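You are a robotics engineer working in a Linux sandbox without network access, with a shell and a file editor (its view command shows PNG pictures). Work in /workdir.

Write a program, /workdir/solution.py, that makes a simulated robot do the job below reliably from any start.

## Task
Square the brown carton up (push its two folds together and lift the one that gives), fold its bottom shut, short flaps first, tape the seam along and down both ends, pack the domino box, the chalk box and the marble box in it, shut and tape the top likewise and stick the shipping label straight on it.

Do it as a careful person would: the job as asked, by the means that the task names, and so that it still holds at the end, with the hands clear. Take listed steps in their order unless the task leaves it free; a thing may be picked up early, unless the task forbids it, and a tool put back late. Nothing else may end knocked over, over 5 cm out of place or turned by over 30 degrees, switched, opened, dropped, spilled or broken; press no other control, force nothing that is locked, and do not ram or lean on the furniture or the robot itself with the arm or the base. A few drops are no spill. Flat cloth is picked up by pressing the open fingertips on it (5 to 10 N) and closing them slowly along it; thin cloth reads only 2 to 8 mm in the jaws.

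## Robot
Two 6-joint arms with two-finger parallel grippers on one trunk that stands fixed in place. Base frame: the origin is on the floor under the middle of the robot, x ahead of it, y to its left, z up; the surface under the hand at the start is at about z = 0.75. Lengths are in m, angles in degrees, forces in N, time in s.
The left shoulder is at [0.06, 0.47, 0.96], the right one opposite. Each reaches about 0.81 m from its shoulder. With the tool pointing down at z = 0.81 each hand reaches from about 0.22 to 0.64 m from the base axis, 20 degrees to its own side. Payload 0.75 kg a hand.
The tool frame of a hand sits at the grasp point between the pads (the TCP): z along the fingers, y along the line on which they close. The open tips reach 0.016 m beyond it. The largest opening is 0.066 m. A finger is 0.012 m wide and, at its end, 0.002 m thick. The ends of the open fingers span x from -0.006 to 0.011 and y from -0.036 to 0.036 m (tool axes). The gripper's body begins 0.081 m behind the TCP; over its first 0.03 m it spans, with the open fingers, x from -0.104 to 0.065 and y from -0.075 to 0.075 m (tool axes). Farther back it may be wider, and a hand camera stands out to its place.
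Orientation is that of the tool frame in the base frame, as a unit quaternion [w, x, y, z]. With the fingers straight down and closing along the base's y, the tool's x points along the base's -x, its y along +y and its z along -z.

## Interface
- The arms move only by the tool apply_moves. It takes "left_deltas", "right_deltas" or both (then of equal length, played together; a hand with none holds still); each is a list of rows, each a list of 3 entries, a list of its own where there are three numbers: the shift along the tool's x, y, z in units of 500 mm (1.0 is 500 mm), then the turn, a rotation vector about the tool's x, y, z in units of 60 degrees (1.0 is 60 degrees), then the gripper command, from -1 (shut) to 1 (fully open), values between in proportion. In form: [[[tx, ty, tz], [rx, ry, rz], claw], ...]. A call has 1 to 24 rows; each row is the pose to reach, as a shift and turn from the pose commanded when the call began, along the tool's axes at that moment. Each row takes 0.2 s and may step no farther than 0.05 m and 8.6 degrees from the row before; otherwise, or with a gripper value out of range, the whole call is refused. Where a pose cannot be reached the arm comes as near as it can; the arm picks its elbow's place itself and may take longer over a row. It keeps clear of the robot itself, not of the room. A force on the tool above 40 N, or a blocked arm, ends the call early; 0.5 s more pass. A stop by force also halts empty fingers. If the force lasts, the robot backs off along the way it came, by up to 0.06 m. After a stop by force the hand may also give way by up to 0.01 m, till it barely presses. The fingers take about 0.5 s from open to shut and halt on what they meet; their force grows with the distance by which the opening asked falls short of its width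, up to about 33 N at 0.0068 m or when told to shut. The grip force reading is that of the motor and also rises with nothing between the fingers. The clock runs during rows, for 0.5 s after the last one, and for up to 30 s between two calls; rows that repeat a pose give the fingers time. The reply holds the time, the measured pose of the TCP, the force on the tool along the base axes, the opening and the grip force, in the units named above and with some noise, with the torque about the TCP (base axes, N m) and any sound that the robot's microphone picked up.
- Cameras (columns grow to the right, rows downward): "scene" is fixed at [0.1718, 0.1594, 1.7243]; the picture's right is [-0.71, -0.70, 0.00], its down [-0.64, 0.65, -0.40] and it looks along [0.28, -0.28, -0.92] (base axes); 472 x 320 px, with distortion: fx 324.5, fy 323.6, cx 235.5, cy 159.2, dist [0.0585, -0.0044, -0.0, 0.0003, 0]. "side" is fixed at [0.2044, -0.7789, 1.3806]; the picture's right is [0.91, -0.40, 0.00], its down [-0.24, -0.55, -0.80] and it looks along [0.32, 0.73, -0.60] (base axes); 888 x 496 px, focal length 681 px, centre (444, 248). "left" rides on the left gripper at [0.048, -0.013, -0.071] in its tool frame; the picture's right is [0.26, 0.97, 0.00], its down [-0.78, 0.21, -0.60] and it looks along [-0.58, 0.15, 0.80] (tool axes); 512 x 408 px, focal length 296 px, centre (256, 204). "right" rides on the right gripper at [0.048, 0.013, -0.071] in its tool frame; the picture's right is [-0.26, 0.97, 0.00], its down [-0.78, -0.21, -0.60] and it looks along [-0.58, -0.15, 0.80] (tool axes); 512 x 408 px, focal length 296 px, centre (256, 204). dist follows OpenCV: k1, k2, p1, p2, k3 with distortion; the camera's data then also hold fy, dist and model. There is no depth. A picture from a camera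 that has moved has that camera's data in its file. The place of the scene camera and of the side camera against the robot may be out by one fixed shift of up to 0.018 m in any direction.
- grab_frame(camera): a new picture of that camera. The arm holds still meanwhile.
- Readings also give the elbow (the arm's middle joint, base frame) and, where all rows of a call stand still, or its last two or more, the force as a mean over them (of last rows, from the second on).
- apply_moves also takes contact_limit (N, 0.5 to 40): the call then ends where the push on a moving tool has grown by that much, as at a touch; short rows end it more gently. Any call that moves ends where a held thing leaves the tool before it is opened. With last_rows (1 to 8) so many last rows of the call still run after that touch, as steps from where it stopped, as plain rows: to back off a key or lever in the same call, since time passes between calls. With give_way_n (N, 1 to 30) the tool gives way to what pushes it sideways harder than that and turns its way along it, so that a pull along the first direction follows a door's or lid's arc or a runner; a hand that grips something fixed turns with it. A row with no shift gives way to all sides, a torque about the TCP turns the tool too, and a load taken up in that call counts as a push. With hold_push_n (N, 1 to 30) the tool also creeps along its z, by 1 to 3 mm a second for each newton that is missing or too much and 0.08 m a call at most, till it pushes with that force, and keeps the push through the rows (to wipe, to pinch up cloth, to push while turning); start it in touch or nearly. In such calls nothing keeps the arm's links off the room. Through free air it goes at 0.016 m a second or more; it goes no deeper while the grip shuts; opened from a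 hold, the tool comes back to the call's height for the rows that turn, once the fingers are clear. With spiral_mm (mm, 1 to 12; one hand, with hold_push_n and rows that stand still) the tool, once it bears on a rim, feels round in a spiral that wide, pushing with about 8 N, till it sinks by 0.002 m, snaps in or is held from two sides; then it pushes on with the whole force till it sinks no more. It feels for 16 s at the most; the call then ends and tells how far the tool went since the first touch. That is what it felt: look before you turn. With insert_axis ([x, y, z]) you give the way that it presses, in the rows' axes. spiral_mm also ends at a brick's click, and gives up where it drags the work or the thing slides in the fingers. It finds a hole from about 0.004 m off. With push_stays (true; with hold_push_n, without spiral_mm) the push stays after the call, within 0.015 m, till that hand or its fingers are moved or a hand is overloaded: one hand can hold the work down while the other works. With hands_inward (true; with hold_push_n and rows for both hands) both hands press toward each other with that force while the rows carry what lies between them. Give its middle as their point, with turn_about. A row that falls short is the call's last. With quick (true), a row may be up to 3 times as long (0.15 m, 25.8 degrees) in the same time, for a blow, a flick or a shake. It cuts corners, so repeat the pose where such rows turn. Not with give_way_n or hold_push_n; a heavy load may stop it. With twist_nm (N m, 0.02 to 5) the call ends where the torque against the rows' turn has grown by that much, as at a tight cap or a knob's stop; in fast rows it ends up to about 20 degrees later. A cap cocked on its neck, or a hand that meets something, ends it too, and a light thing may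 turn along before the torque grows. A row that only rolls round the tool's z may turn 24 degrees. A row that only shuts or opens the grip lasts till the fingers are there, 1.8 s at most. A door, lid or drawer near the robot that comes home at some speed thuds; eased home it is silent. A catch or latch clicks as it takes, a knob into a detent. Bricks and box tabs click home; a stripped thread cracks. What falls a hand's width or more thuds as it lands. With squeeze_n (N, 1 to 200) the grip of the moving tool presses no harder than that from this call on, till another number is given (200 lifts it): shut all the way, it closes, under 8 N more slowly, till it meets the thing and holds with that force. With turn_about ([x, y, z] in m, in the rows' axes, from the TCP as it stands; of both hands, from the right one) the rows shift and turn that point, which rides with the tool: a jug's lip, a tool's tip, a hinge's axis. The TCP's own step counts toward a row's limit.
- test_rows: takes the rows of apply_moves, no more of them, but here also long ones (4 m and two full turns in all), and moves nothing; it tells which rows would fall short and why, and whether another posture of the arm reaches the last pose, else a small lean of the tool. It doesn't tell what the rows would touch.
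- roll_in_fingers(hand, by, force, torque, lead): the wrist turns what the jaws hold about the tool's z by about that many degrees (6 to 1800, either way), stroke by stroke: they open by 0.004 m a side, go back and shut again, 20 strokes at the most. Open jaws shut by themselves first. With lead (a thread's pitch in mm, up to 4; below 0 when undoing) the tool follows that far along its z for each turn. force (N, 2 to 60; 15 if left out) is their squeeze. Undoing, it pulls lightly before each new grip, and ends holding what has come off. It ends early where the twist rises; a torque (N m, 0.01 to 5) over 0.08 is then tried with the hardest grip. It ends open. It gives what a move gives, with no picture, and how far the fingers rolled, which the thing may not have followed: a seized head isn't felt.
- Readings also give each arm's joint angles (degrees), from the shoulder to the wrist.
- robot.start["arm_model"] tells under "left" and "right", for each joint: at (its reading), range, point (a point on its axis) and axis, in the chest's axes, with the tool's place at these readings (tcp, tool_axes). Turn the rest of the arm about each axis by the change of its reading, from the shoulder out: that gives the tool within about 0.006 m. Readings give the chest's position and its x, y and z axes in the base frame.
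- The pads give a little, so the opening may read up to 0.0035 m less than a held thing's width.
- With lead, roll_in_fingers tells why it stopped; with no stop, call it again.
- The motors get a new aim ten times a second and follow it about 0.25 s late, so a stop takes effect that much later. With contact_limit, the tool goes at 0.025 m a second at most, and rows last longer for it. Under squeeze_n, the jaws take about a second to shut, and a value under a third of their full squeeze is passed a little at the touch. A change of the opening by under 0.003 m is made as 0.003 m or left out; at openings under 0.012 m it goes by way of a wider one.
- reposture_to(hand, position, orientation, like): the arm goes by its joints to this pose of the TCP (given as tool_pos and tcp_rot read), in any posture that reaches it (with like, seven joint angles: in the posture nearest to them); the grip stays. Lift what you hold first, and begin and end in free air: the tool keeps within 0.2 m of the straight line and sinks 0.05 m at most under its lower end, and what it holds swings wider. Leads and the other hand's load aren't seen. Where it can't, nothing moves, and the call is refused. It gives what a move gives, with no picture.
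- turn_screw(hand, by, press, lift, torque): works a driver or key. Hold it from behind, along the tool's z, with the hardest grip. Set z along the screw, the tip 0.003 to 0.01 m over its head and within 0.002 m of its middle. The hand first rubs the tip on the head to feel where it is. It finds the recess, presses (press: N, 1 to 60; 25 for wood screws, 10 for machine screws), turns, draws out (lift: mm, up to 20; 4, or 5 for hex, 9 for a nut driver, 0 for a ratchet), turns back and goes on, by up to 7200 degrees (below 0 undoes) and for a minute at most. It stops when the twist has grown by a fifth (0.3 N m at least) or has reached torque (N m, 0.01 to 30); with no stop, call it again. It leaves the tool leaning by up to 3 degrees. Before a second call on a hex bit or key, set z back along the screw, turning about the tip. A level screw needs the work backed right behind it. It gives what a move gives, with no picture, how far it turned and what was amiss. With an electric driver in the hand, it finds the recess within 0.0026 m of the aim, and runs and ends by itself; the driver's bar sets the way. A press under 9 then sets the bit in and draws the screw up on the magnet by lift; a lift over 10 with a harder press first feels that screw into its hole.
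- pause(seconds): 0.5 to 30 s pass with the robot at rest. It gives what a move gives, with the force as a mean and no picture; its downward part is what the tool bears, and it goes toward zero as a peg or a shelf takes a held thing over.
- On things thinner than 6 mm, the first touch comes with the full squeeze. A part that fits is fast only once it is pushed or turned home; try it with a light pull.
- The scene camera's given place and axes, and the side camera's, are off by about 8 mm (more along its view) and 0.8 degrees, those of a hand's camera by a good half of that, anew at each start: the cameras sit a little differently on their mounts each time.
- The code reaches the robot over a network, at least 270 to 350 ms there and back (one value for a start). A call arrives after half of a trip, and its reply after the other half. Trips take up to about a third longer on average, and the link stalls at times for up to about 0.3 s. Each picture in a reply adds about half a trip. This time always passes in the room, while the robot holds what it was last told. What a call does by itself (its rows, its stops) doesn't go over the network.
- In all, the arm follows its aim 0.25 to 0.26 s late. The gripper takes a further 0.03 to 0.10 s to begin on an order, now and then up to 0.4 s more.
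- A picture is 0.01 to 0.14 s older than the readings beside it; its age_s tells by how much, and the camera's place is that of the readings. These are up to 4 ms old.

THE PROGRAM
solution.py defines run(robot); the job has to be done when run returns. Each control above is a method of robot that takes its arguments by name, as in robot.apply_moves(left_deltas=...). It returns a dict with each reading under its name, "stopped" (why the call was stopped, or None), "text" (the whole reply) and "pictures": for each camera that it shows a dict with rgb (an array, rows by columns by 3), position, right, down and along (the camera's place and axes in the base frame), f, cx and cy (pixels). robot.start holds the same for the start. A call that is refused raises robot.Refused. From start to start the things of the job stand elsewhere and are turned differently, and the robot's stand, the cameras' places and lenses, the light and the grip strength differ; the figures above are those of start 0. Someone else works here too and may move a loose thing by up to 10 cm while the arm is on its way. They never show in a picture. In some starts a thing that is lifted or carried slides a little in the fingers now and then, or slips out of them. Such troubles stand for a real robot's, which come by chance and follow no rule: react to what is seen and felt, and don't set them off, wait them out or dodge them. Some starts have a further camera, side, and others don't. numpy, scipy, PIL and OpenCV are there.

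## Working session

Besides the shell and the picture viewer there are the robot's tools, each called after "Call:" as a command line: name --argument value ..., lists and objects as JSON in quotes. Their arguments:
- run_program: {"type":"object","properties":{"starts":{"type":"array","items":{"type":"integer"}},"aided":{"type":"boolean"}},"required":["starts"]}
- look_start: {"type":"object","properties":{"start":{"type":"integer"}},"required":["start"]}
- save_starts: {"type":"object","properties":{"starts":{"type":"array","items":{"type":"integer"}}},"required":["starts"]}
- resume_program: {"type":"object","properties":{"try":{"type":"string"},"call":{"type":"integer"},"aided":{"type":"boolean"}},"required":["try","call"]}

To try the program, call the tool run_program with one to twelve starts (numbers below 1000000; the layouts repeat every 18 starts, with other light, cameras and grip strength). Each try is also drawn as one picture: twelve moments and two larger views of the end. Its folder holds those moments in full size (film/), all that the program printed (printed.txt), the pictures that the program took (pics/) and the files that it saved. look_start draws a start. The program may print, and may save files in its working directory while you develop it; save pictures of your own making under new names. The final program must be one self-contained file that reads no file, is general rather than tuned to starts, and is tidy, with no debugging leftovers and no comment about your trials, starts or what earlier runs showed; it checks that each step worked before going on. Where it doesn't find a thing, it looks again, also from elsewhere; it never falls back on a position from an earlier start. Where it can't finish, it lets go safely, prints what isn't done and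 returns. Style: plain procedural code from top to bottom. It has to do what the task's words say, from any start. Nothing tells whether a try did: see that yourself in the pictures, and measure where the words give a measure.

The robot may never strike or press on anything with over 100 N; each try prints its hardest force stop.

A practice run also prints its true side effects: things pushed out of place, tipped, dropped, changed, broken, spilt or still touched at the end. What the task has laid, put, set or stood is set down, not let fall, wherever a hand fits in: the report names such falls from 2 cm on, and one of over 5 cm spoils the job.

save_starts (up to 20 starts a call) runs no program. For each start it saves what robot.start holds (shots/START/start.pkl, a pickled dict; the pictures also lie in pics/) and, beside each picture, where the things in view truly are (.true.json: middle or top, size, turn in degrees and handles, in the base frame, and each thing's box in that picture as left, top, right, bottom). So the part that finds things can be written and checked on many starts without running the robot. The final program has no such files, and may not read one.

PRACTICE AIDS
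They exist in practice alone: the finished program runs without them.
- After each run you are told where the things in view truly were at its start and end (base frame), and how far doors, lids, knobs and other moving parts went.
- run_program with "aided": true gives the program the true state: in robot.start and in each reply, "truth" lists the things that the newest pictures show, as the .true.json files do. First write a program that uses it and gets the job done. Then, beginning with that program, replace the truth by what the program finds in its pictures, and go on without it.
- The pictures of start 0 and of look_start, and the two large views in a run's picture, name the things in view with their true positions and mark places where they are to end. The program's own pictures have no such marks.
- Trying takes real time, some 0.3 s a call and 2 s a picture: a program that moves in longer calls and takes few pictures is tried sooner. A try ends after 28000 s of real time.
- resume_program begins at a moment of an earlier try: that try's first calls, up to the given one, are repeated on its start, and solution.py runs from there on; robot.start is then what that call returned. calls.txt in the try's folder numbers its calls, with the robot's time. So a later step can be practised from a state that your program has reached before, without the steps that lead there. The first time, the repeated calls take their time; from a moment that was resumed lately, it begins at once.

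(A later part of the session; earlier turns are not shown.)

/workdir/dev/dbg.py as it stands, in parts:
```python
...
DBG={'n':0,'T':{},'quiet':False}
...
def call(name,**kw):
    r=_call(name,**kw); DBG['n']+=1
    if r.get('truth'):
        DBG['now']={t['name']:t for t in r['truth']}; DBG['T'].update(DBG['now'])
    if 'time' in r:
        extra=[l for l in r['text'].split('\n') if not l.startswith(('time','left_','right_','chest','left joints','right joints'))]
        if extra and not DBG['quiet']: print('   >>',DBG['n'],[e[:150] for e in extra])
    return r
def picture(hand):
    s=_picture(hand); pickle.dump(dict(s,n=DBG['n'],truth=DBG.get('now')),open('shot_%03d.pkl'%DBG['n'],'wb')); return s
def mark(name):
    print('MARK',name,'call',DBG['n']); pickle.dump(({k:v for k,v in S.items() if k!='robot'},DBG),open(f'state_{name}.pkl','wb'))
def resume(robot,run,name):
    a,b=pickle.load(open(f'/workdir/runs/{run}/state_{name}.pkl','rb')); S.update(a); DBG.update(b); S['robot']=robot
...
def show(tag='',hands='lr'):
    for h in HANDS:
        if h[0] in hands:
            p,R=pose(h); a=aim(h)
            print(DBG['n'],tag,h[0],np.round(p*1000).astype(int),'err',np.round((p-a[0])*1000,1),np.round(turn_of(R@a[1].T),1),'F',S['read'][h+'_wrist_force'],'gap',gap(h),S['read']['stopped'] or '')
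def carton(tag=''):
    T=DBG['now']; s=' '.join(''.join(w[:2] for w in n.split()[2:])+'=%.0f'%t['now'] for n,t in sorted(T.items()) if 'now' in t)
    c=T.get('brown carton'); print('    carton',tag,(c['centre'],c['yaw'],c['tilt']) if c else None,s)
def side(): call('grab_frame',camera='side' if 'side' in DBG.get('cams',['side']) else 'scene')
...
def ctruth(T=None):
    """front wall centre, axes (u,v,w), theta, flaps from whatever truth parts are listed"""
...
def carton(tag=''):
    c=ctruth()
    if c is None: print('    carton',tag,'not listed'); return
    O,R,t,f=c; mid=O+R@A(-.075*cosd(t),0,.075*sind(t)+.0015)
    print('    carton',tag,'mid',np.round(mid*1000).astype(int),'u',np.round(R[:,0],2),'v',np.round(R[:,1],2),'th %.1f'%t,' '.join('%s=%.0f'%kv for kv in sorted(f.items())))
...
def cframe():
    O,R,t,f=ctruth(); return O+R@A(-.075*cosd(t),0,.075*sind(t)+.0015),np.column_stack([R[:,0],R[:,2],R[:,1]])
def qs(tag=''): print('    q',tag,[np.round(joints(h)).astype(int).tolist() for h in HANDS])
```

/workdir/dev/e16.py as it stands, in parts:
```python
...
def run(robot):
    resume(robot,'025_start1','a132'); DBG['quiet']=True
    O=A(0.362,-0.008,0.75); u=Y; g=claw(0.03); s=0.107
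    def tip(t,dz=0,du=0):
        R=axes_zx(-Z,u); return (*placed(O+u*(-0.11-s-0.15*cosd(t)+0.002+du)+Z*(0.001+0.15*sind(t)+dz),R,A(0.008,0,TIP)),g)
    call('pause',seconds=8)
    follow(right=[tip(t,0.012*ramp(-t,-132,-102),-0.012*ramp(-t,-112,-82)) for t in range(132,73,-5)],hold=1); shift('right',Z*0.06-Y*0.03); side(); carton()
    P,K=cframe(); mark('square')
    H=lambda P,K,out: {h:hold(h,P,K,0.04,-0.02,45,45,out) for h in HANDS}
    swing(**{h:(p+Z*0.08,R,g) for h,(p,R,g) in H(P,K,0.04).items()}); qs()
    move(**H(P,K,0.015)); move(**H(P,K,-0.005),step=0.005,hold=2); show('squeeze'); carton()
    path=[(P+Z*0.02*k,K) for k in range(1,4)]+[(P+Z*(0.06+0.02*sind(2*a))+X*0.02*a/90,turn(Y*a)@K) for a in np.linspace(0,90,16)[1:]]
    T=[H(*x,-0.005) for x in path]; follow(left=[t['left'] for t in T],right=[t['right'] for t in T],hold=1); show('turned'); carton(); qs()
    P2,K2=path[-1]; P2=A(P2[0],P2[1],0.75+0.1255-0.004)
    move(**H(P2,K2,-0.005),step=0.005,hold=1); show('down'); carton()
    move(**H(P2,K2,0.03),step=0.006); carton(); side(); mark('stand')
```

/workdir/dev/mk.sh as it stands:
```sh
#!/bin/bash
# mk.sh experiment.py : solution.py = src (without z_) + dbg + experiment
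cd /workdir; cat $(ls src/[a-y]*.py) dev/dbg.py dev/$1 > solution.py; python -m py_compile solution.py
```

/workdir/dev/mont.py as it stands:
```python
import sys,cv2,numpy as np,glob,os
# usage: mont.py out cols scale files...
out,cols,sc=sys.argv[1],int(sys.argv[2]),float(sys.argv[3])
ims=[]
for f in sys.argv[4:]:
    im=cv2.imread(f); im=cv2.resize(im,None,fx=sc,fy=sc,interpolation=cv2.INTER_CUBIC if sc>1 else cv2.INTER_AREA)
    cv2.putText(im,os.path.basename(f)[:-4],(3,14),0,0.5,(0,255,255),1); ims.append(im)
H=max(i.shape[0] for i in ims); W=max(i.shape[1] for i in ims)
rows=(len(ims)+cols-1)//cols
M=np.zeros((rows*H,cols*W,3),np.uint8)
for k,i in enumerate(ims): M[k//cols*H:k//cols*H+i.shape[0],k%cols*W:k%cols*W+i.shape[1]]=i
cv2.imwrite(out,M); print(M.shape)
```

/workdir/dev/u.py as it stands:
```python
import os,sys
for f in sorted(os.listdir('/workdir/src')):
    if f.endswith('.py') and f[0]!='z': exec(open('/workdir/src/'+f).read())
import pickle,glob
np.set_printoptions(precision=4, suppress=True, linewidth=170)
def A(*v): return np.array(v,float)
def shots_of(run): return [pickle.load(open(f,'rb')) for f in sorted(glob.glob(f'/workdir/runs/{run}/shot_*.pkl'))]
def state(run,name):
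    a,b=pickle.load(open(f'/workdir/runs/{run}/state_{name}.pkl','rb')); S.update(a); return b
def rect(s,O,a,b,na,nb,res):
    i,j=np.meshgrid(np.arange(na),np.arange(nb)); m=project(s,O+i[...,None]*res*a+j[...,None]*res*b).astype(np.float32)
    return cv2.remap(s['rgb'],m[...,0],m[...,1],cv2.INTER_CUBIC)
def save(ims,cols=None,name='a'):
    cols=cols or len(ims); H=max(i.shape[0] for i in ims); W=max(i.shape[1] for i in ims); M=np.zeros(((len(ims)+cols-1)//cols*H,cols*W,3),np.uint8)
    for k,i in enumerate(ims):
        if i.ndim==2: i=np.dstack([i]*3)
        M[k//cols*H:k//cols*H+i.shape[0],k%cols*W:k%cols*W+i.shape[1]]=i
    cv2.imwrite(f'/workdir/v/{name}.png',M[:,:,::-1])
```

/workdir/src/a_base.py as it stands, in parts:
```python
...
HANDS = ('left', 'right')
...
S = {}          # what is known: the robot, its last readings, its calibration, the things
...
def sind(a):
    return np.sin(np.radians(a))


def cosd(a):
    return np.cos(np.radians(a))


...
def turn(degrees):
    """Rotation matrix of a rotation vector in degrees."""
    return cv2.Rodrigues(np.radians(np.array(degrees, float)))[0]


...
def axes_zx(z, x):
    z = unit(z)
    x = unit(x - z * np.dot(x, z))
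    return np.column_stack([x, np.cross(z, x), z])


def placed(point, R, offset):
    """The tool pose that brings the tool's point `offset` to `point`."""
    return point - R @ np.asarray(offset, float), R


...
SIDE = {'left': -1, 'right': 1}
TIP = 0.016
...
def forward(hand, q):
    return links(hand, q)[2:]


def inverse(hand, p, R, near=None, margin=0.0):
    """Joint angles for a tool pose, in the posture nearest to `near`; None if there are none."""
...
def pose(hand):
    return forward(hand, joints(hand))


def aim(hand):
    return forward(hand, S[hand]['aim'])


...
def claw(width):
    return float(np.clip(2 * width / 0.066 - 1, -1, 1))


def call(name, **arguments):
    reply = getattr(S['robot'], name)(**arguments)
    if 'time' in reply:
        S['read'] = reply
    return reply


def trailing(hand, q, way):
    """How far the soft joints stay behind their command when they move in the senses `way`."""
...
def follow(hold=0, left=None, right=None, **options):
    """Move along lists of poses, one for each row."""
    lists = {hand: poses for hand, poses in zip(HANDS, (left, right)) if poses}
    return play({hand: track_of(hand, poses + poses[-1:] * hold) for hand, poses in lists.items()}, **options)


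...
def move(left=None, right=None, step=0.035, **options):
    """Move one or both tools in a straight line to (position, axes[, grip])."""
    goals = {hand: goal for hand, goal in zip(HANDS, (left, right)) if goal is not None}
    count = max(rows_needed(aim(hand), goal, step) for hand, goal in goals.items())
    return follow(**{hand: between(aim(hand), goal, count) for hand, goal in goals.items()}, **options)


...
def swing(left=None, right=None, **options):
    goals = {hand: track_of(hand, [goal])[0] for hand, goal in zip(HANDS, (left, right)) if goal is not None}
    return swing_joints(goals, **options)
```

View /workdir/v/a.png

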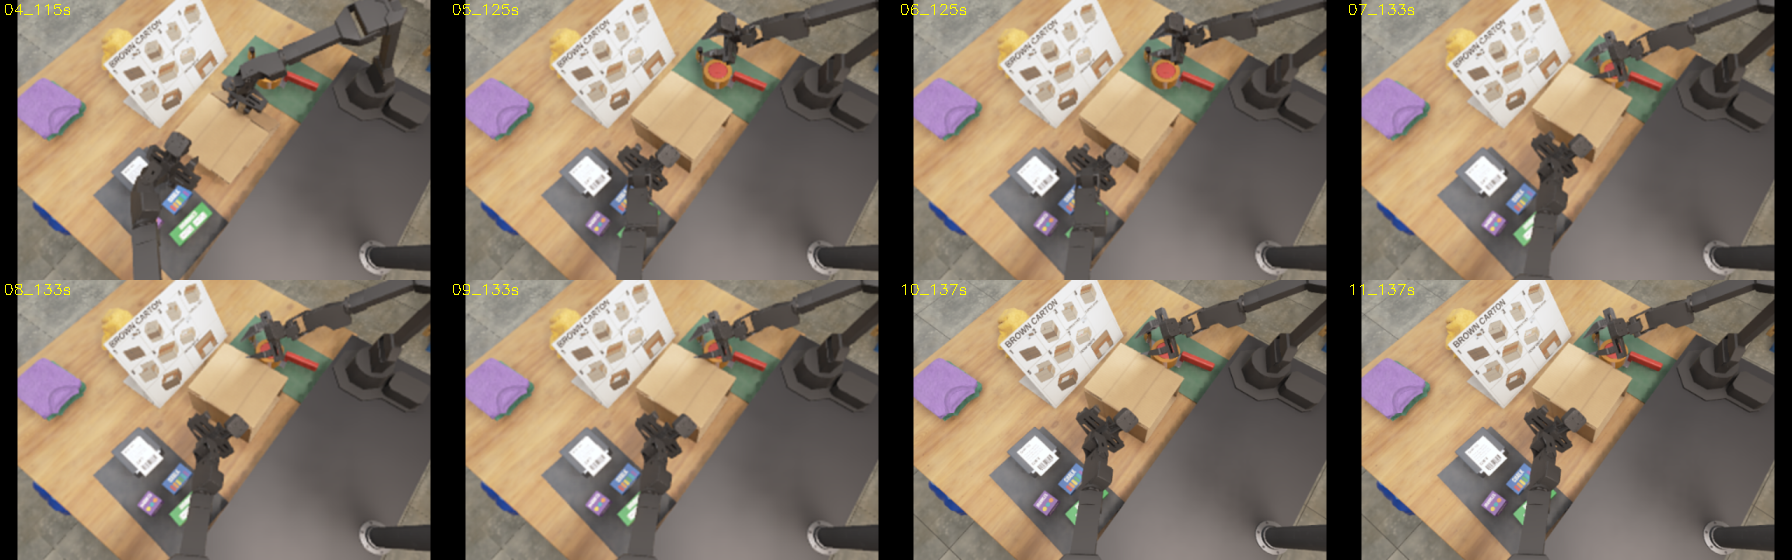

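```bash
cd /workdir; cat > /tmp/t.py <<'E'
exec(open('/workdir/dev/u.py').read())
def hold(h,P,K,w,v,m,eps,out,g=0.05):
    s=-SIDE[h]; mm=K@A(0,cosd(m),-sind(m)); z=-s*K[:,0]*cosd(eps)-mm*sind(eps); R=axes_zx(z,-mm)
    return (*placed(P+K@A(s*(0.1135+out),w,v),R,(0.007,0,TIP)),claw(g))
K=np.column_stack([Y,Z,X])
for P in (A(.366,-.102,.829),A(.47,-.2,.829)):
  for m,eps in((45,25),(30,30),(20,45),(10,55)):
    for h in HANDS:
        q=None; Q=[]
        for a in np.linspace(0,90,7):
            p,R,_=hold(h,P+Z*0.06*(a>0),turn(Y*a)@K,0.04,-0.02,m,eps,0); q=inverse(h,p,R,near=q); Q.append(q)
        print(P[0],m,eps,h,[None if q is None else np.round(q[2:]).astype(int).tolist() for q in Q[::2]])
E
python /tmp/t.py
```

```text
0.366 45 25 left [[122, -29, -45, -33], [110, -77, -37, 38], [96, -95, -53, 80], [82, -97, -69, 108]]
0.366 45 25 right [[147, -61, -65, -34], [132, -93, -60, 30], [117, -106, -71, 66], [104, -109, -85, 93]]
0.366 30 30 left [[119, -42, -33, -7], [103, -98, -41, 71], [87, -105, -62, 102], [72, -100, -78, 125]]
0.366 30 30 right [[145, -70, -53, -9], [126, -106, -61, 55], [109, -113, -78, 85], [95, -112, -93, 109]]
0.366 20 45 left [[111, -95, -13, 55], [88, -129, -51, 109], [66, -121, -78, 126], [42, -107, -97, 148]]
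0.366 20 45 right [[140, -89, -33, 26], [115, -127, -63, 84], [94, -127, -87, 104], [78, 60, 106, -56]]
0.366 10 55 left [[100, 31, 26, -65], [72, 41, 68, -55], [41, 57, 96, -38], None]
0.366 10 55 right [[132, 56, 32, -110], [104, 42, 73, -79], [82, 47, 100, -65], [65, 60, 119, -46]]
0.47 45 25 left [[85, -49, -30, -11], [67, -103, -37, 70], [38, -114, -58, 113], None]
0.47 45 25 right [[127, -88, -69, -19], [110, -108, -74, 36], [91, -116, -86, 72], [73, -116, -100, 103]]
0.47 30 30 left [[80, -77, -24, 30], [55, -119, -47, 100], None, None]
0.47 30 30 right [[124, -96, -63, 4], [103, -117, -76, 58], [81, -121, -93, 90], [61, 63, 109, -60]]
0.47 20 45 left [[68, 37, 26, -76], None, None, None]
0.47 20 45 right [[123, 69, 48, -148], [93, 46, 79, -100], [64, 48, 105, -73], None]
0.47 10 55 left [[49, 20, 48, -52], None, None, None]
0.47 10 55 right [[116, 48, 48, -120], [81, 36, 89, -86], [45, 45, 120, -60], None]
```

```bash
cd /workdir
cat >> src/a_base.py <<'E'


def reposture(hand, q):
    """Let the robot take an arm to the true joint angles q by its own way, also into another posture."""
    arm = S[hand]
    told = q - arm['offset'] + trailing(hand, q, np.zeros(6))
    p, R = forward(hand, told)
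    call('reposture_to', hand=hand, position=p.tolist(), like=np.insert(told, 2, 0).tolist(),
         orientation=np.roll(Rotation.from_matrix(R).as_quat(), 1).tolist())
    arm.update(command=(p, R), aim=q, way=np.zeros(6))
E
python - <<'E'
s=open('/workdir/dev/e16.py').read()
a=s.index("    resume(robot"); b=s.index("    H=lambda")
s=s[:a]+"    resume(robot,'027_start1','square'); DBG['quiet']=False; P,K=cframe()\n"+s[b:]
s=s.replace("45,45,out","45,25,out").replace("""    swing(**{h:(p+Z*0.08,R,g) for h,(p,R,g) in H(P,K,0.04).items()}); qs()
""","""    for h,(p,R,g) in H(P,K,0.04).items():
        reposture(h,inverse(h,p+Z*0.1,R,near=A(30,0,130,-50,-50,-30)))
    show('over'); qs()
""")
open('/workdir/dev/e16.py','w').write(s)
E
dev/mk.sh e16.py
```

```text
(no output)
```

Call:
resume_program --try "027_start1" --call 71 --aided true

```text
start 1: the program ran to its end; ended at 140 s after 8 calls; force stops 0; side effects: parcel back top is still touched; parcel right top is still touched; picture: runs/028_start1/film.png
truly, at the start (base frame, m): domino box middle [0.273, 0.247, 0.773], turned -98.0 degrees; brown carton inside top [0.317, -0.008, 0.828], turned -90.0 degrees; chalk box middle [0.361, 0.214, 0.77], turned -91.0 degrees; marble box middle [0.375, 0.323, 0.778], turned -87.0 degrees; shipping label middle [0.487, 0.228, 0.831], turned -95.0 degrees; brown carton left wall middle [0.362, 0.027, 0.758], turned to 2.0 degrees (shut 90.0, open 0.0); brown carton front bottom flap middle [0.273, -0.009, 0.752], turned to 0.0 degrees (shut 90.0, open 0.0); brown carton left bottom flap middle [0.277, 0.027, 0.758], turned to 0.0 degrees (shut 90.0, open 0.0); brown carton back wall middle [0.363, -0.158, 0.761], turned to 178.0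 degrees (shut 90.0, open 0.0); brown carton front top flap middle [0.451, -0.008, 0.752], turned to 0.0 degrees (shut 90.0, open 0.0); brown carton left top flap middle [0.447, 0.028, 0.758], turned to 0.0 degrees (shut 90.0, open 0.0); brown carton back bottom flap middle [0.274, -0.158, 0.761], turned to 0.0 degrees (shut 90.0, open 0.0); brown carton back top flap middle [0.452, -0.157, 0.761], turned to 0.0 degrees (shut 90.0, open 0.0); black packing board middle [0.391, 0.272, 0.753], turned -95.0 degrees; brown carton right wall middle [0.363, -0.193, 0.754], turned to 2.0 degrees (shut 90.0, open 0.0); brown carton right bottom flap middle [0.278, -0.194, 0.754], turned to -0.0 degrees (shut 90.0, open 0.0)
truly, at the end (base frame, m): brown carton middle [0.346, -0.126, 0.756], turned -88.0 degrees; domino box middle [0.273, 0.247, 0.773], turned -98.0 degrees; chalk box middle [0.361, 0.214, 0.77], turned -91.0 degrees; marble box middle [0.375, 0.323, 0.778], turned -87.0 degrees; shipping label middle [0.487, 0.228, 0.831], turned -95.0 degrees; brown carton right top flap middle [0.441, -0.25, 0.823], turned to -0.3 degrees (shut 90.0, open 0.0); brown carton back top flap middle [0.446, -0.154, 0.893], turned to 8.3 degrees (shut 90.0, open 0.0); brown carton left top flap middle [0.433, -0.027, 0.824], turned to 0.0 degrees (shut 90.0, open 0.0); brown carton right wall middle [0.357, -0.253, 0.83], turned to 77.9 degrees (shut 90.0, open 0.0); brown carton back wall middle [0.359, -0.157, 0.906], turned to 102.1 degrees (shut 90.0, open 0.0); brown carton left wall middle [0.348, -0.03, 0.831], turned to 77.9 degrees (shut 90.0, open 0.0); brown carton right bottom flap middle [0.272, -0.257, 0.837], turned to 0.0 degrees (shut 90.0, open 0.0); brown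 carton back bottom flap middle [0.27, -0.16, 0.913], turned to 0.1 degrees (shut 90.0, open 0.0); red tape gun middle [0.358, -0.389, 0.785], turned 10.0 degrees; brown carton left bottom flap middle [0.263, -0.033, 0.838], turned to -0.0 degrees (shut 90.0, open 0.0); label feeder middle [0.513, 0.226, 0.793], turned -95.0 degrees
truly, parts that move: brown carton left wall turns from 90 (shut) to 0 (open) degrees: 2 at the start, 2 to 77.9 on the way, 77.9 at the end; brown carton front bottom flap turns from 90 (shut) to 0 (open) degrees: 0 at the start, 0 to 0.2 on the way, 0.2 at the end; brown carton left bottom flap turns from 90 (shut) to 0 (open) degrees: 0 at the start, 0 to 0 on the way, -0 at the end; brown carton back wall turns from 90 (shut) to 0 (open) degrees: 178 at the start, 45.1 to 178 on the way, 102.1 at the end; brown carton front top flap turns from 90 (shut) to 0 (open) degrees: 0 at the start, 0 to 5.3 on the way, 4.6 at the end; brown carton left top flap turns from 90 (shut) to 0 (open) degrees: 0 at the start, 0 to 0 on the way, 0 at the end; brown carton back bottom flap turns from 90 (shut) to 0 (open) degrees: 0 at the start, 0 to 0.1 on the way, 0.1 at the end; brown carton back top flap turns from 90 (shut) to 0 (open) degrees: 0 at the start, 0 to 8.3 on the way, 8.3 at the end
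   >> 72 ['stops so far: 1, the hardest at 40 N']
   >> 73 ['stops so far: 1, the hardest at 40 N']
73 over l [341  63 983] err [ 1.8 -0.2  5.5] [-0.2 -0.9  0.1] F [-0.9, 0.4, 1.1] gap 0.03 
73 over r [ 339 -266  975] err [ 3.7  0.6 -2.5] [-0.2  0.5 -0.2] F [7.0, 1.6, -3.6] gap 0.03 
    q  [[46, 8, 126, -48, -35, -15], [6, -7, 146, -83, -60, -5]]
   >> 74 ['stops so far: 1, the hardest at 40 N']
   >> 75 ['stops so far: 1, the hardest at 40 N']
75 squeeze l [346  27 869] err [ 8.   9.2 -9.3] [1.8 0.5 1.5] F [-4.5, 20.7, 2.4] gap 0.05 
75 squeeze r [ 343 -231  875] err [ 7.2 -9.3 -2.7] [-0.7 -0.3 -2. ] F [-5.0, -18.9, 4.6] gap 0.0498 
    carton  mid [368 -99 829] u [0.03 1.   0.  ] v [ 1.   -0.03  0.  ] th 91.1 babo=0 bat=0 fbo=0 lbo=-0 lt=0 rbo=0 rt=-0
   >> 76 ['stops so far: 1, the hardest at 40 N']
76 turned l [436  18 913] err [ 0.8  0.4 -3.7] [0.4 0.  0.1] F [-8.5, 3.9, 1.7] gap 0.05 
76 turned r [ 439 -223  925] err [ 3.1 -0.5  6.4] [ 0.6 -1.3 -0.1] F [-4.1, -0.3, 8.1] gap 0.0493 
    carton  mid [ 350 -123  831] u [-0.03  1.    0.  ] v [ 1.    0.03 -0.04] th 91.8 babo=0 bat=7 ft=3 lbo=-0 lt=0 rbo=0 rt=0
    q  [[32, 46, 76, -98, -70, 110], [9, 33, 97, -109, -85, 96]]
   >> 77 ['stops so far: 1, the hardest at 40 N']
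77 down l [438  18 899] err [ 1.9 -0.3 -0.7] [ 0.1 -0.4  0.1] F [-2.8, 1.2, 1.9] gap 0.05 
77 down r [ 445 -222  921] err [ 9.3  0.2 19.2] [ 2.1 -3.4 -0.7] F [-0.3, -0.3, 18.6] gap 0.0482 
    carton  mid [ 354 -123  833] u [-0.03  1.    0.  ] v [ 1.    0.03 -0.09] th 92.3 babo=0 bat=8 ft=5 lbo=-0 lt=0 rbo=0 rt=0
   >> 78 ['stops so far: 1, the hardest at 40 N']
    carton  mid [ 352 -142  831] u [-0.04  1.   -0.  ] v [ 1.    0.04 -0.08] th 78.0 babo=0 bat=8 ft=5 lbo=-0 lt=0 rbo=0 rt=-0
MARK stand call 79
```

```bash
cd /workdir; python - <<'E'
s=open('/workdir/dev/e16.py').read()
s=s.replace("""follow(left=[t['left'] for t in T],right=[t['right'] for t in T],hold=1); show('turned'); carton(); qs()""","""mark('held'); picture('left'); picture('right')
    for k in range(0,18,3):
        follow(left=[t['left'] for t in T[k:k+3]],right=[t['right'] for t in T[k:k+3]],hold=1); show('turn'); carton(); side()
        if cframe()[0][2]<0.84: return""").replace("-0.005)","0.0)").replace("DBG['quiet']=False","DBG['quiet']=True")
open('/workdir/dev/e16.py','w').write(s)
s=open('/workdir/dev/dbg.py').read()
s=s.replace("'right joints'))","'right joints','stops so far'))")
open('/workdir/dev/dbg.py','w').write(s)
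E
dev/mk.sh e16.py
```

```text
(no output)
```

Call:
resume_program --try "027_start1" --call 71 --aided true

```text
start 1: the program ran to its end; ended at 134 s after 8 calls; force stops 0; side effects: none; picture: runs/029_start1/film.png
truly, at the start (base frame, m): domino box middle [0.273, 0.247, 0.773], turned -98.0 degrees; brown carton inside top [0.317, -0.008, 0.828], turned -90.0 degrees; chalk box middle [0.361, 0.214, 0.77], turned -91.0 degrees; marble box middle [0.375, 0.323, 0.778], turned -87.0 degrees; shipping label middle [0.487, 0.228, 0.831], turned -95.0 degrees; brown carton left wall middle [0.362, 0.027, 0.758], turned to 2.0 degrees (shut 90.0, open 0.0); brown carton front bottom flap middle [0.273, -0.009, 0.752], turned to 0.0 degrees (shut 90.0, open 0.0); brown carton left bottom flap middle [0.277, 0.027, 0.758], turned to 0.0 degrees (shut 90.0, open 0.0); brown carton back wall middle [0.363, -0.158, 0.761], turned to 178.0 degrees (shut 90.0, open 0.0); brown carton front top flap middle [0.451, -0.008, 0.752], turned to 0.0 degrees (shut 90.0, open 0.0); brown carton left top flap middle [0.447, 0.028, 0.758], turned to 0.0 degrees (shut 90.0, open 0.0); brown carton back bottom flap middle [0.274, -0.158, 0.761], turned to 0.0 degrees (shut 90.0, open 0.0); brown carton back top flap middle [0.452, -0.157, 0.761], turned to 0.0 degrees (shut 90.0, open 0.0); black packing board middle [0.391, 0.272, 0.753], turned -95.0 degrees; brown carton right wall middle [0.363, -0.193, 0.754], turned to 2.0 degrees (shut 90.0, open 0.0); brown carton right bottom flap middle [0.278, -0.194, 0.754], turned to -0.0 degrees (shut 90.0, open 0.0)
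truly, at the end (base frame, m): domino box middle [0.273, 0.247, 0.773], turned -98.0 degrees; chalk box middle [0.361, 0.214, 0.77], turned -91.0 degrees; marble box middle [0.375, 0.323, 0.778], turned -87.0 degrees; shipping label middle [0.487, 0.228, 0.831], turned -95.0 degrees; brown carton right wall middle [0.365, -0.211, 0.829], turned to 90.9 degrees (shut 90.0, open 0.0); brown carton left wall middle [0.37, 0.013, 0.829], turned to 90.9 degrees (shut 90.0, open 0.0); brown carton right bottom flap middle [0.28, -0.209, 0.829], turned to 0.0 degrees (shut 90.0, open 0.0); brown carton left bottom flap middle [0.285, 0.015, 0.829], turned to -0.0 degrees (shut 90.0, open 0.0); brown carton back wall middle [0.367, -0.098, 0.905], turned to 89.1 degrees (shut 90.0, open 0.0); brown carton back bottom flap middle [0.279, -0.096, 0.905], turned to 0.0 degrees (shut 90.0, open 0.0); brown carton right top flap middle [0.449, -0.213, 0.829], turned to -0.0 degrees (shut 90.0, open 0.0); brown carton left top flap middle [0.455, 0.011, 0.829], turned to 0.0 degrees (shut 90.0, open 0.0); brown carton back top flap middle [0.456, -0.1, 0.905], turned to 0.0 degrees (shut 90.0, open 0.0); red tape gun middle [0.358, -0.389, 0.785], turned 10.0 degrees; brown carton front bottom flap middle [0.279, -0.098, 0.752], turned to 0.2 degrees (shut 90.0, open 0.0); green side board middle [0.359, -0.403, 0.753], turned -90.0 degrees
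truly, parts that move: brown carton left wall turns from 90 (shut) to 0 (open) degrees: 2 at the start, 2 to 91.1 on the way, 90.9 at the end; brown carton front bottom flap turns from 90 (shut) to 0 (open) degrees: 0 at the start, 0 to 0.2 on the way, 0.2 at the end; brown carton left bottom flap turns from 90 (shut) to 0 (open) degrees: 0 at the start, 0 to 0 on the way, -0 at the end; brown carton back wall turns from 90 (shut) to 0 (open) degrees: 178 at the start, 45.1 to 178 on the way, 89.1 at the end; brown carton front top flap turns from 90 (shut) to 0 (open) degrees: 0 at the start, 0 to 0.1 on the way, 0.1 at the end; brown carton left top flap turns from 90 (shut) to 0 (open) degrees: 0 at the start, 0 to 0 on the way, 0 at the end; brown carton back bottom flap turns from 90 (shut) to 0 (open) degrees: 0 at the start, 0 to 0 on the way, 0 at the end; brown carton back top flap turns from 90 (shut) to 0 (open) degrees: 0 at the start, 0 to 0 on the way, 0 at the end
73 over l [341  63 983] err [ 1.8 -0.2  5.5] [-0.2 -0.9  0.1] F [-0.9, 0.4, 1.1] gap 0.03 
73 over r [ 339 -266  975] err [ 3.7  0.6 -2.5] [-0.2  0.5 -0.2] F [7.0, 1.6, -3.6] gap 0.03 
    q  [[46, 8, 126, -48, -35, -15], [6, -7, 146, -83, -60, -5]]
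75 squeeze l [342  28 872] err [ 4.1  4.7 -5.6] [1.2 0.2 0.7] F [-4.3, 13.6, 2.4] gap 0.05 
75 squeeze r [ 340 -231  877] err [ 4.6 -4.1 -1.3] [-0.3 -0.3 -1.3] F [-4.5, -11.6, 4.4] gap 0.0498 
    carton  mid [367 -98 829] u [0.03 1.   0.  ] v [ 1.   -0.03  0.  ] th 91.1 babo=0 bat=0 fbo=0 lbo=-0 lt=0 rbo=0 rt=-0
MARK held call 75
78 turn l [339  23 938] err [0.9 0.2 0.4] [ 0.4 -0.1 -0. ] F [0.0, 1.4, -5.5] gap 0.05 
78 turn r [ 335 -228  936] err [-0.4 -0.6 -1.6] [-0.7  0.3 -0. ] F [0.7, -0.9, -5.6] gap 0.0498 
    carton  mid [367 -99 829] u [0.02 1.   0.  ] v [ 1.   -0.02 -0.  ] th 90.9 babo=0 bat=0 lbo=-0 lt=0 rbo=0 rt=-0
```

```bash
cd /workdir; python dev/mont.py v/a.png 3 0.8 runs/029_start1/pics/*.png
```

```text
(794, 2130, 3)
```

View /workdir/v/a.png

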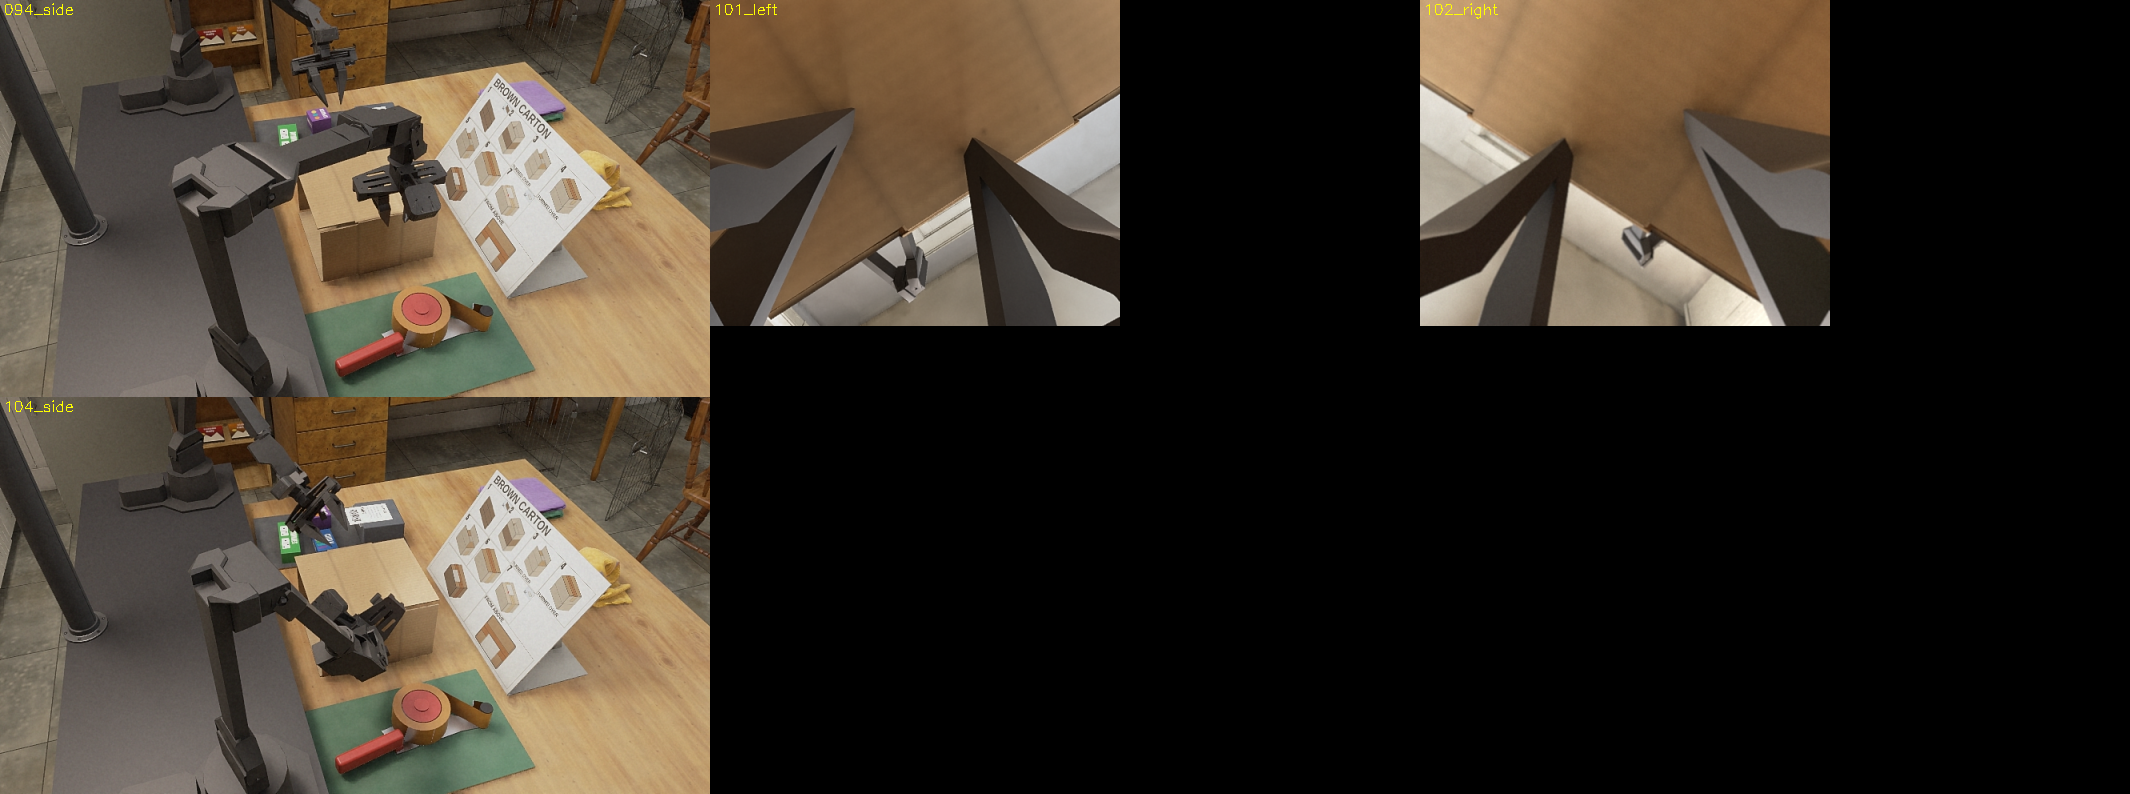

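```bash
cd /workdir; cat > dev/e17.py <<'E'
def run(robot):
    resume(robot,'029_start1','held'); DBG['quiet']=True
    def st(tag):
        c=ctruth(); print(tag,[np.round(pose(h)[0]*1000,1) for h in HANDS],[S['read'][h+'_wrist_force'] for h in HANDS],np.round(cframe()[0]*1000,1),np.round(c[1][:,0],2),np.round(c[1][:,1],2),c[2])
    def mv(dz,dy,**k): move(**{h:(aim(h)[0]+Z*dz+Y*SIDE[h]*dy,aim(h)[1]) for h in HANDS},**k)
    st('start')
    for dy in (0,0.004,0.004):
        mv(0,dy,step=0.004,hold=1); st('squeeze')
        for k in range(3): mv(0.005,0,step=0.002,hold=1); st('up')
        mv(-0.015,0,step=0.003,hold=1); st('down')
E
dev/mk.sh e17.py
```

```text
(no output)
```

Call:
resume_program --try "029_start1" --call 75 --aided true

```text
start 1: the program ran to its end; ended at 156 s after 15 calls; force stops 0; side effects: parcel right is still touched; parcel left is still touched; picture: runs/030_start1/film.png
truly, at the start (base frame, m): domino box middle [0.273, 0.247, 0.773], turned -98.0 degrees; brown carton inside top [0.317, -0.008, 0.828], turned -90.0 degrees; chalk box middle [0.361, 0.214, 0.77], turned -91.0 degrees; marble box middle [0.375, 0.323, 0.778], turned -87.0 degrees; shipping label middle [0.487, 0.228, 0.831], turned -95.0 degrees; brown carton left wall middle [0.362, 0.027, 0.758], turned to 2.0 degrees (shut 90.0, open 0.0); brown carton front bottom flap middle [0.273, -0.009, 0.752], turned to 0.0 degrees (shut 90.0, open 0.0); brown carton left bottom flap middle [0.277, 0.027, 0.758], turned to 0.0 degrees (shut 90.0, open 0.0); brown carton back wall middle [0.363, -0.158, 0.761], turned to 178.0 degrees (shut 90.0, open 0.0); brown carton front top flap middle [0.451, -0.008, 0.752], turned to 0.0 degrees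 (shut 90.0, open 0.0); brown carton left top flap middle [0.447, 0.028, 0.758], turned to 0.0 degrees (shut 90.0, open 0.0); brown carton back bottom flap middle [0.274, -0.158, 0.761], turned to 0.0 degrees (shut 90.0, open 0.0); brown carton back top flap middle [0.452, -0.157, 0.761], turned to 0.0 degrees (shut 90.0, open 0.0); black packing board middle [0.391, 0.272, 0.753], turned -95.0 degrees; brown carton right wall middle [0.363, -0.193, 0.754], turned to 2.0 degrees (shut 90.0, open 0.0); brown carton right bottom flap middle [0.278, -0.194, 0.754], turned to -0.0 degrees (shut 90.0, open 0.0)
truly, at the end (base frame, m): brown carton middle [0.368, -0.112, 0.789], turned -98.0 degrees; domino box middle [0.273, 0.247, 0.773], turned -98.0 degrees; brown carton inside top [0.32, -0.132, 0.861], turned -98.0 degrees; chalk box middle [0.361, 0.214, 0.77], turned -91.0 degrees; marble box middle [0.375, 0.323, 0.778], turned -87.0 degrees; shipping label middle [0.487, 0.228, 0.831], turned -95.0 degrees; brown carton left wall middle [0.383, 0.003, 0.902], turned to 118.7 degrees (shut 90.0, open 0.0); brown carton left bottom flap middle [0.299, 0.014, 0.902], turned to -0.0 degrees (shut 90.0, open 0.0); brown carton right wall middle [0.355, -0.206, 0.828], turned to 118.7 degrees (shut 90.0, open 0.0); brown carton right bottom flap middle [0.271, -0.194, 0.828], turned to 0.0 degrees (shut 90.0, open 0.0); brown carton right top flap middle [0.44, -0.217, 0.828], turned to -0.0 degrees (shut 90.0, open 0.0); brown carton left top flap middle [0.467, -0.008, 0.902], turned to 0.0 degrees (shut 90.0, open 0.0); brown carton back wall middle [0.37, -0.09, 0.941], turned to 61.3 degrees (shut 90.0, open 0.0); brown carton back bottom flap middle [0.282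, -0.079, 0.941], turned to 0.0 degrees (shut 90.0, open 0.0); brown carton front bottom flap middle [0.28, -0.101, 0.789], turned to 0.2 degrees (shut 90.0, open 0.0); brown carton back top flap middle [0.459, -0.102, 0.941], turned to 0.0 degrees (shut 90.0, open 0.0)
truly, parts that move: brown carton left wall turns from 90 (shut) to 0 (open) degrees: 2 at the start, 2 to 118.7 on the way, 118.7 at the end; brown carton front bottom flap turns from 90 (shut) to 0 (open) degrees: 0 at the start, 0 to 0.2 on the way, 0.2 at the end; brown carton left bottom flap turns from 90 (shut) to 0 (open) degrees: 0 at the start, 0 to 0 on the way, -0 at the end; brown carton back wall turns from 90 (shut) to 0 (open) degrees: 178 at the start, 45.1 to 178 on the way, 61.3 at the end; brown carton front top flap turns from 90 (shut) to 0 (open) degrees: 0 at the start, 0 to 0.1 on the way, 0.1 at the end; brown carton left top flap turns from 90 (shut) to 0 (open) degrees: 0 at the start, 0 to 0 on the way, 0 at the end; brown carton back bottom flap turns from 90 (shut) to 0 (open) degrees: 0 at the start, 0 to 0 on the way, 0 at the end; brown carton back top flap turns from 90 (shut) to 0 (open) degrees: 0 at the start, 0 to 0 on the way, 0 at the end
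 ,  876.6])] [[-3.4, 13.1, 3.0], [-2.9, -11.6, 3.3]] [367.5 -98.4 828.6] [0.03 1.   0.  ] [ 1.   -0.03  0.  ] 91.2
up [array([344.8,  27.7, 878.7]), array([ 340.1, -231. ,  880.1])] [[0.7, 10.0, -5.1], [0.1, -10.5, -5.5]] [367.2 -98.5 828.6] [0.02 1.   0.  ] [ 1.   -0.02  0.  ] 91.2
up [array([345.6,  27.7, 884.7]), array([ 341.1, -231.4,  885. ])] [[3.4, 7.5, -5.9], [0.5, -10.0, -6.9]] [366.9 -98.7 828.6] [0.02 1.   0.  ] [ 1.   -0.02 -0.  ] 91.2
up [array([345.4,  27.5, 888.7]), array([ 341.2, -231.4,  890.4])] [[1.4, 8.1, -6.4], [2.0, -10.8, -6.6]] [367.  -98.8 828.6] [0.02 1.   0.  ] [ 1.   -0.02 -0.  ] 91.2
down [array([345.1,  28.1, 873.1]), array([ 341.9, -231. ,  877.7])] [[-1.3, 11.3, 2.8], [-2.9, -9.5, 4.1]] [367.2 -98.3 828.6] [0.03 1.   0.  ] [ 1.   -0.03 -0.  ] 91.4
squeeze [array([346.6,  29. , 868. ]), array([ 342.7, -229.8,  877.3])] [[-4.8, 21.4, 3.4], [-6.0, -18.3, 7.8]] [368.5 -97.4 828.6] [0.03 1.   0.  ] [ 1.   -0.03  0.  ] 91.8
up [array([348.2,  28.3, 873.7]), array([ 343.1, -230. ,  878.6])] [[0.1, 16.3, -6.2], [-0.9, -14.7, -4.7]] [368.5 -98.3 828.6] [0.03 1.   0.  ] [ 1.   -0.03  0.  ] 91.9
up [array([349.1,  28.6, 879.1]), array([ 343.5, -230.1,  883.7])] [[1.3, 14.7, -6.8], [1.9, -15.8, -5.8]] [368.6 -98.3 828.6] [0.03 1.   0.  ] [ 1.   -0.03  0.  ] 91.9
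up [array([349.1,  28.4, 884.3]), array([ 343.3, -230.1,  889.3])] [[1.4, 14.7, -6.8], [2.8, -16.0, -5.7]] [369.2 -98.6 828.8] [0.04 1.   0.  ] [ 1.   -0.04  0.  ] 91.9
down [array([349.2,  28.9, 871.3]), array([ 343.1, -229.8,  876.3])] [[-1.5, 17.2, 3.2], [-4.2, -15.8, 5.2]] [369.7 -98.4 828.6] [0.04 1.   0.  ] [ 1.   -0.04  0.  ] 92.3
squeeze [array([341.5,  17.9, 872.4]), array([ 338.5, -220.9,  877. ])] [[-1.9, 6.3, 1.0], [-4.0, -4.2, 4.7]] [367.8 -99.9 865.5] [0.09 0.94 0.34] [ 1.  -0.1  0. ] 115.7
up [array([342. ,  16.4, 884. ]), array([ 338.6, -219.5,  881.6])] [[1.7, 1.1, -4.7], [0.6, -3.1, -6.2]] [ 368.4 -100.9  868.4] [0.1  0.92 0.37] [ 0.99 -0.11  0.  ] 117.9
up [array([340.3,  14.8, 888.3]), array([ 339.1, -219.5,  886.2])] [[1.2, 0.4, -5.4], [0.8, -0.6, -6.2]] [ 367.8 -101.5  871.1] [0.09 0.92 0.39] [ 0.99 -0.1   0.  ] 118.7
up [array([340. ,  14.5, 893.4]), array([ 338.8, -218.7,  892.2])] [[1.5, -1.3, -6.3], [3.0, -0.9, -6.7]] [ 368.5 -101.5  873.3] [0.09 0.91 0.41] [ 1.   -0.09 -0.01] 119.2
down [array([343.7,  16.9, 877.5]), array([ 338.5, -218.9,  879.4])] [[-1.0, 7.0, 4.4], [-4.2, -4.7, 4.0]] [ 369.  -101.2  864.9] [0.12 0.93 0.34] [ 0.99 -0.13 -0.  ] 118.7
```

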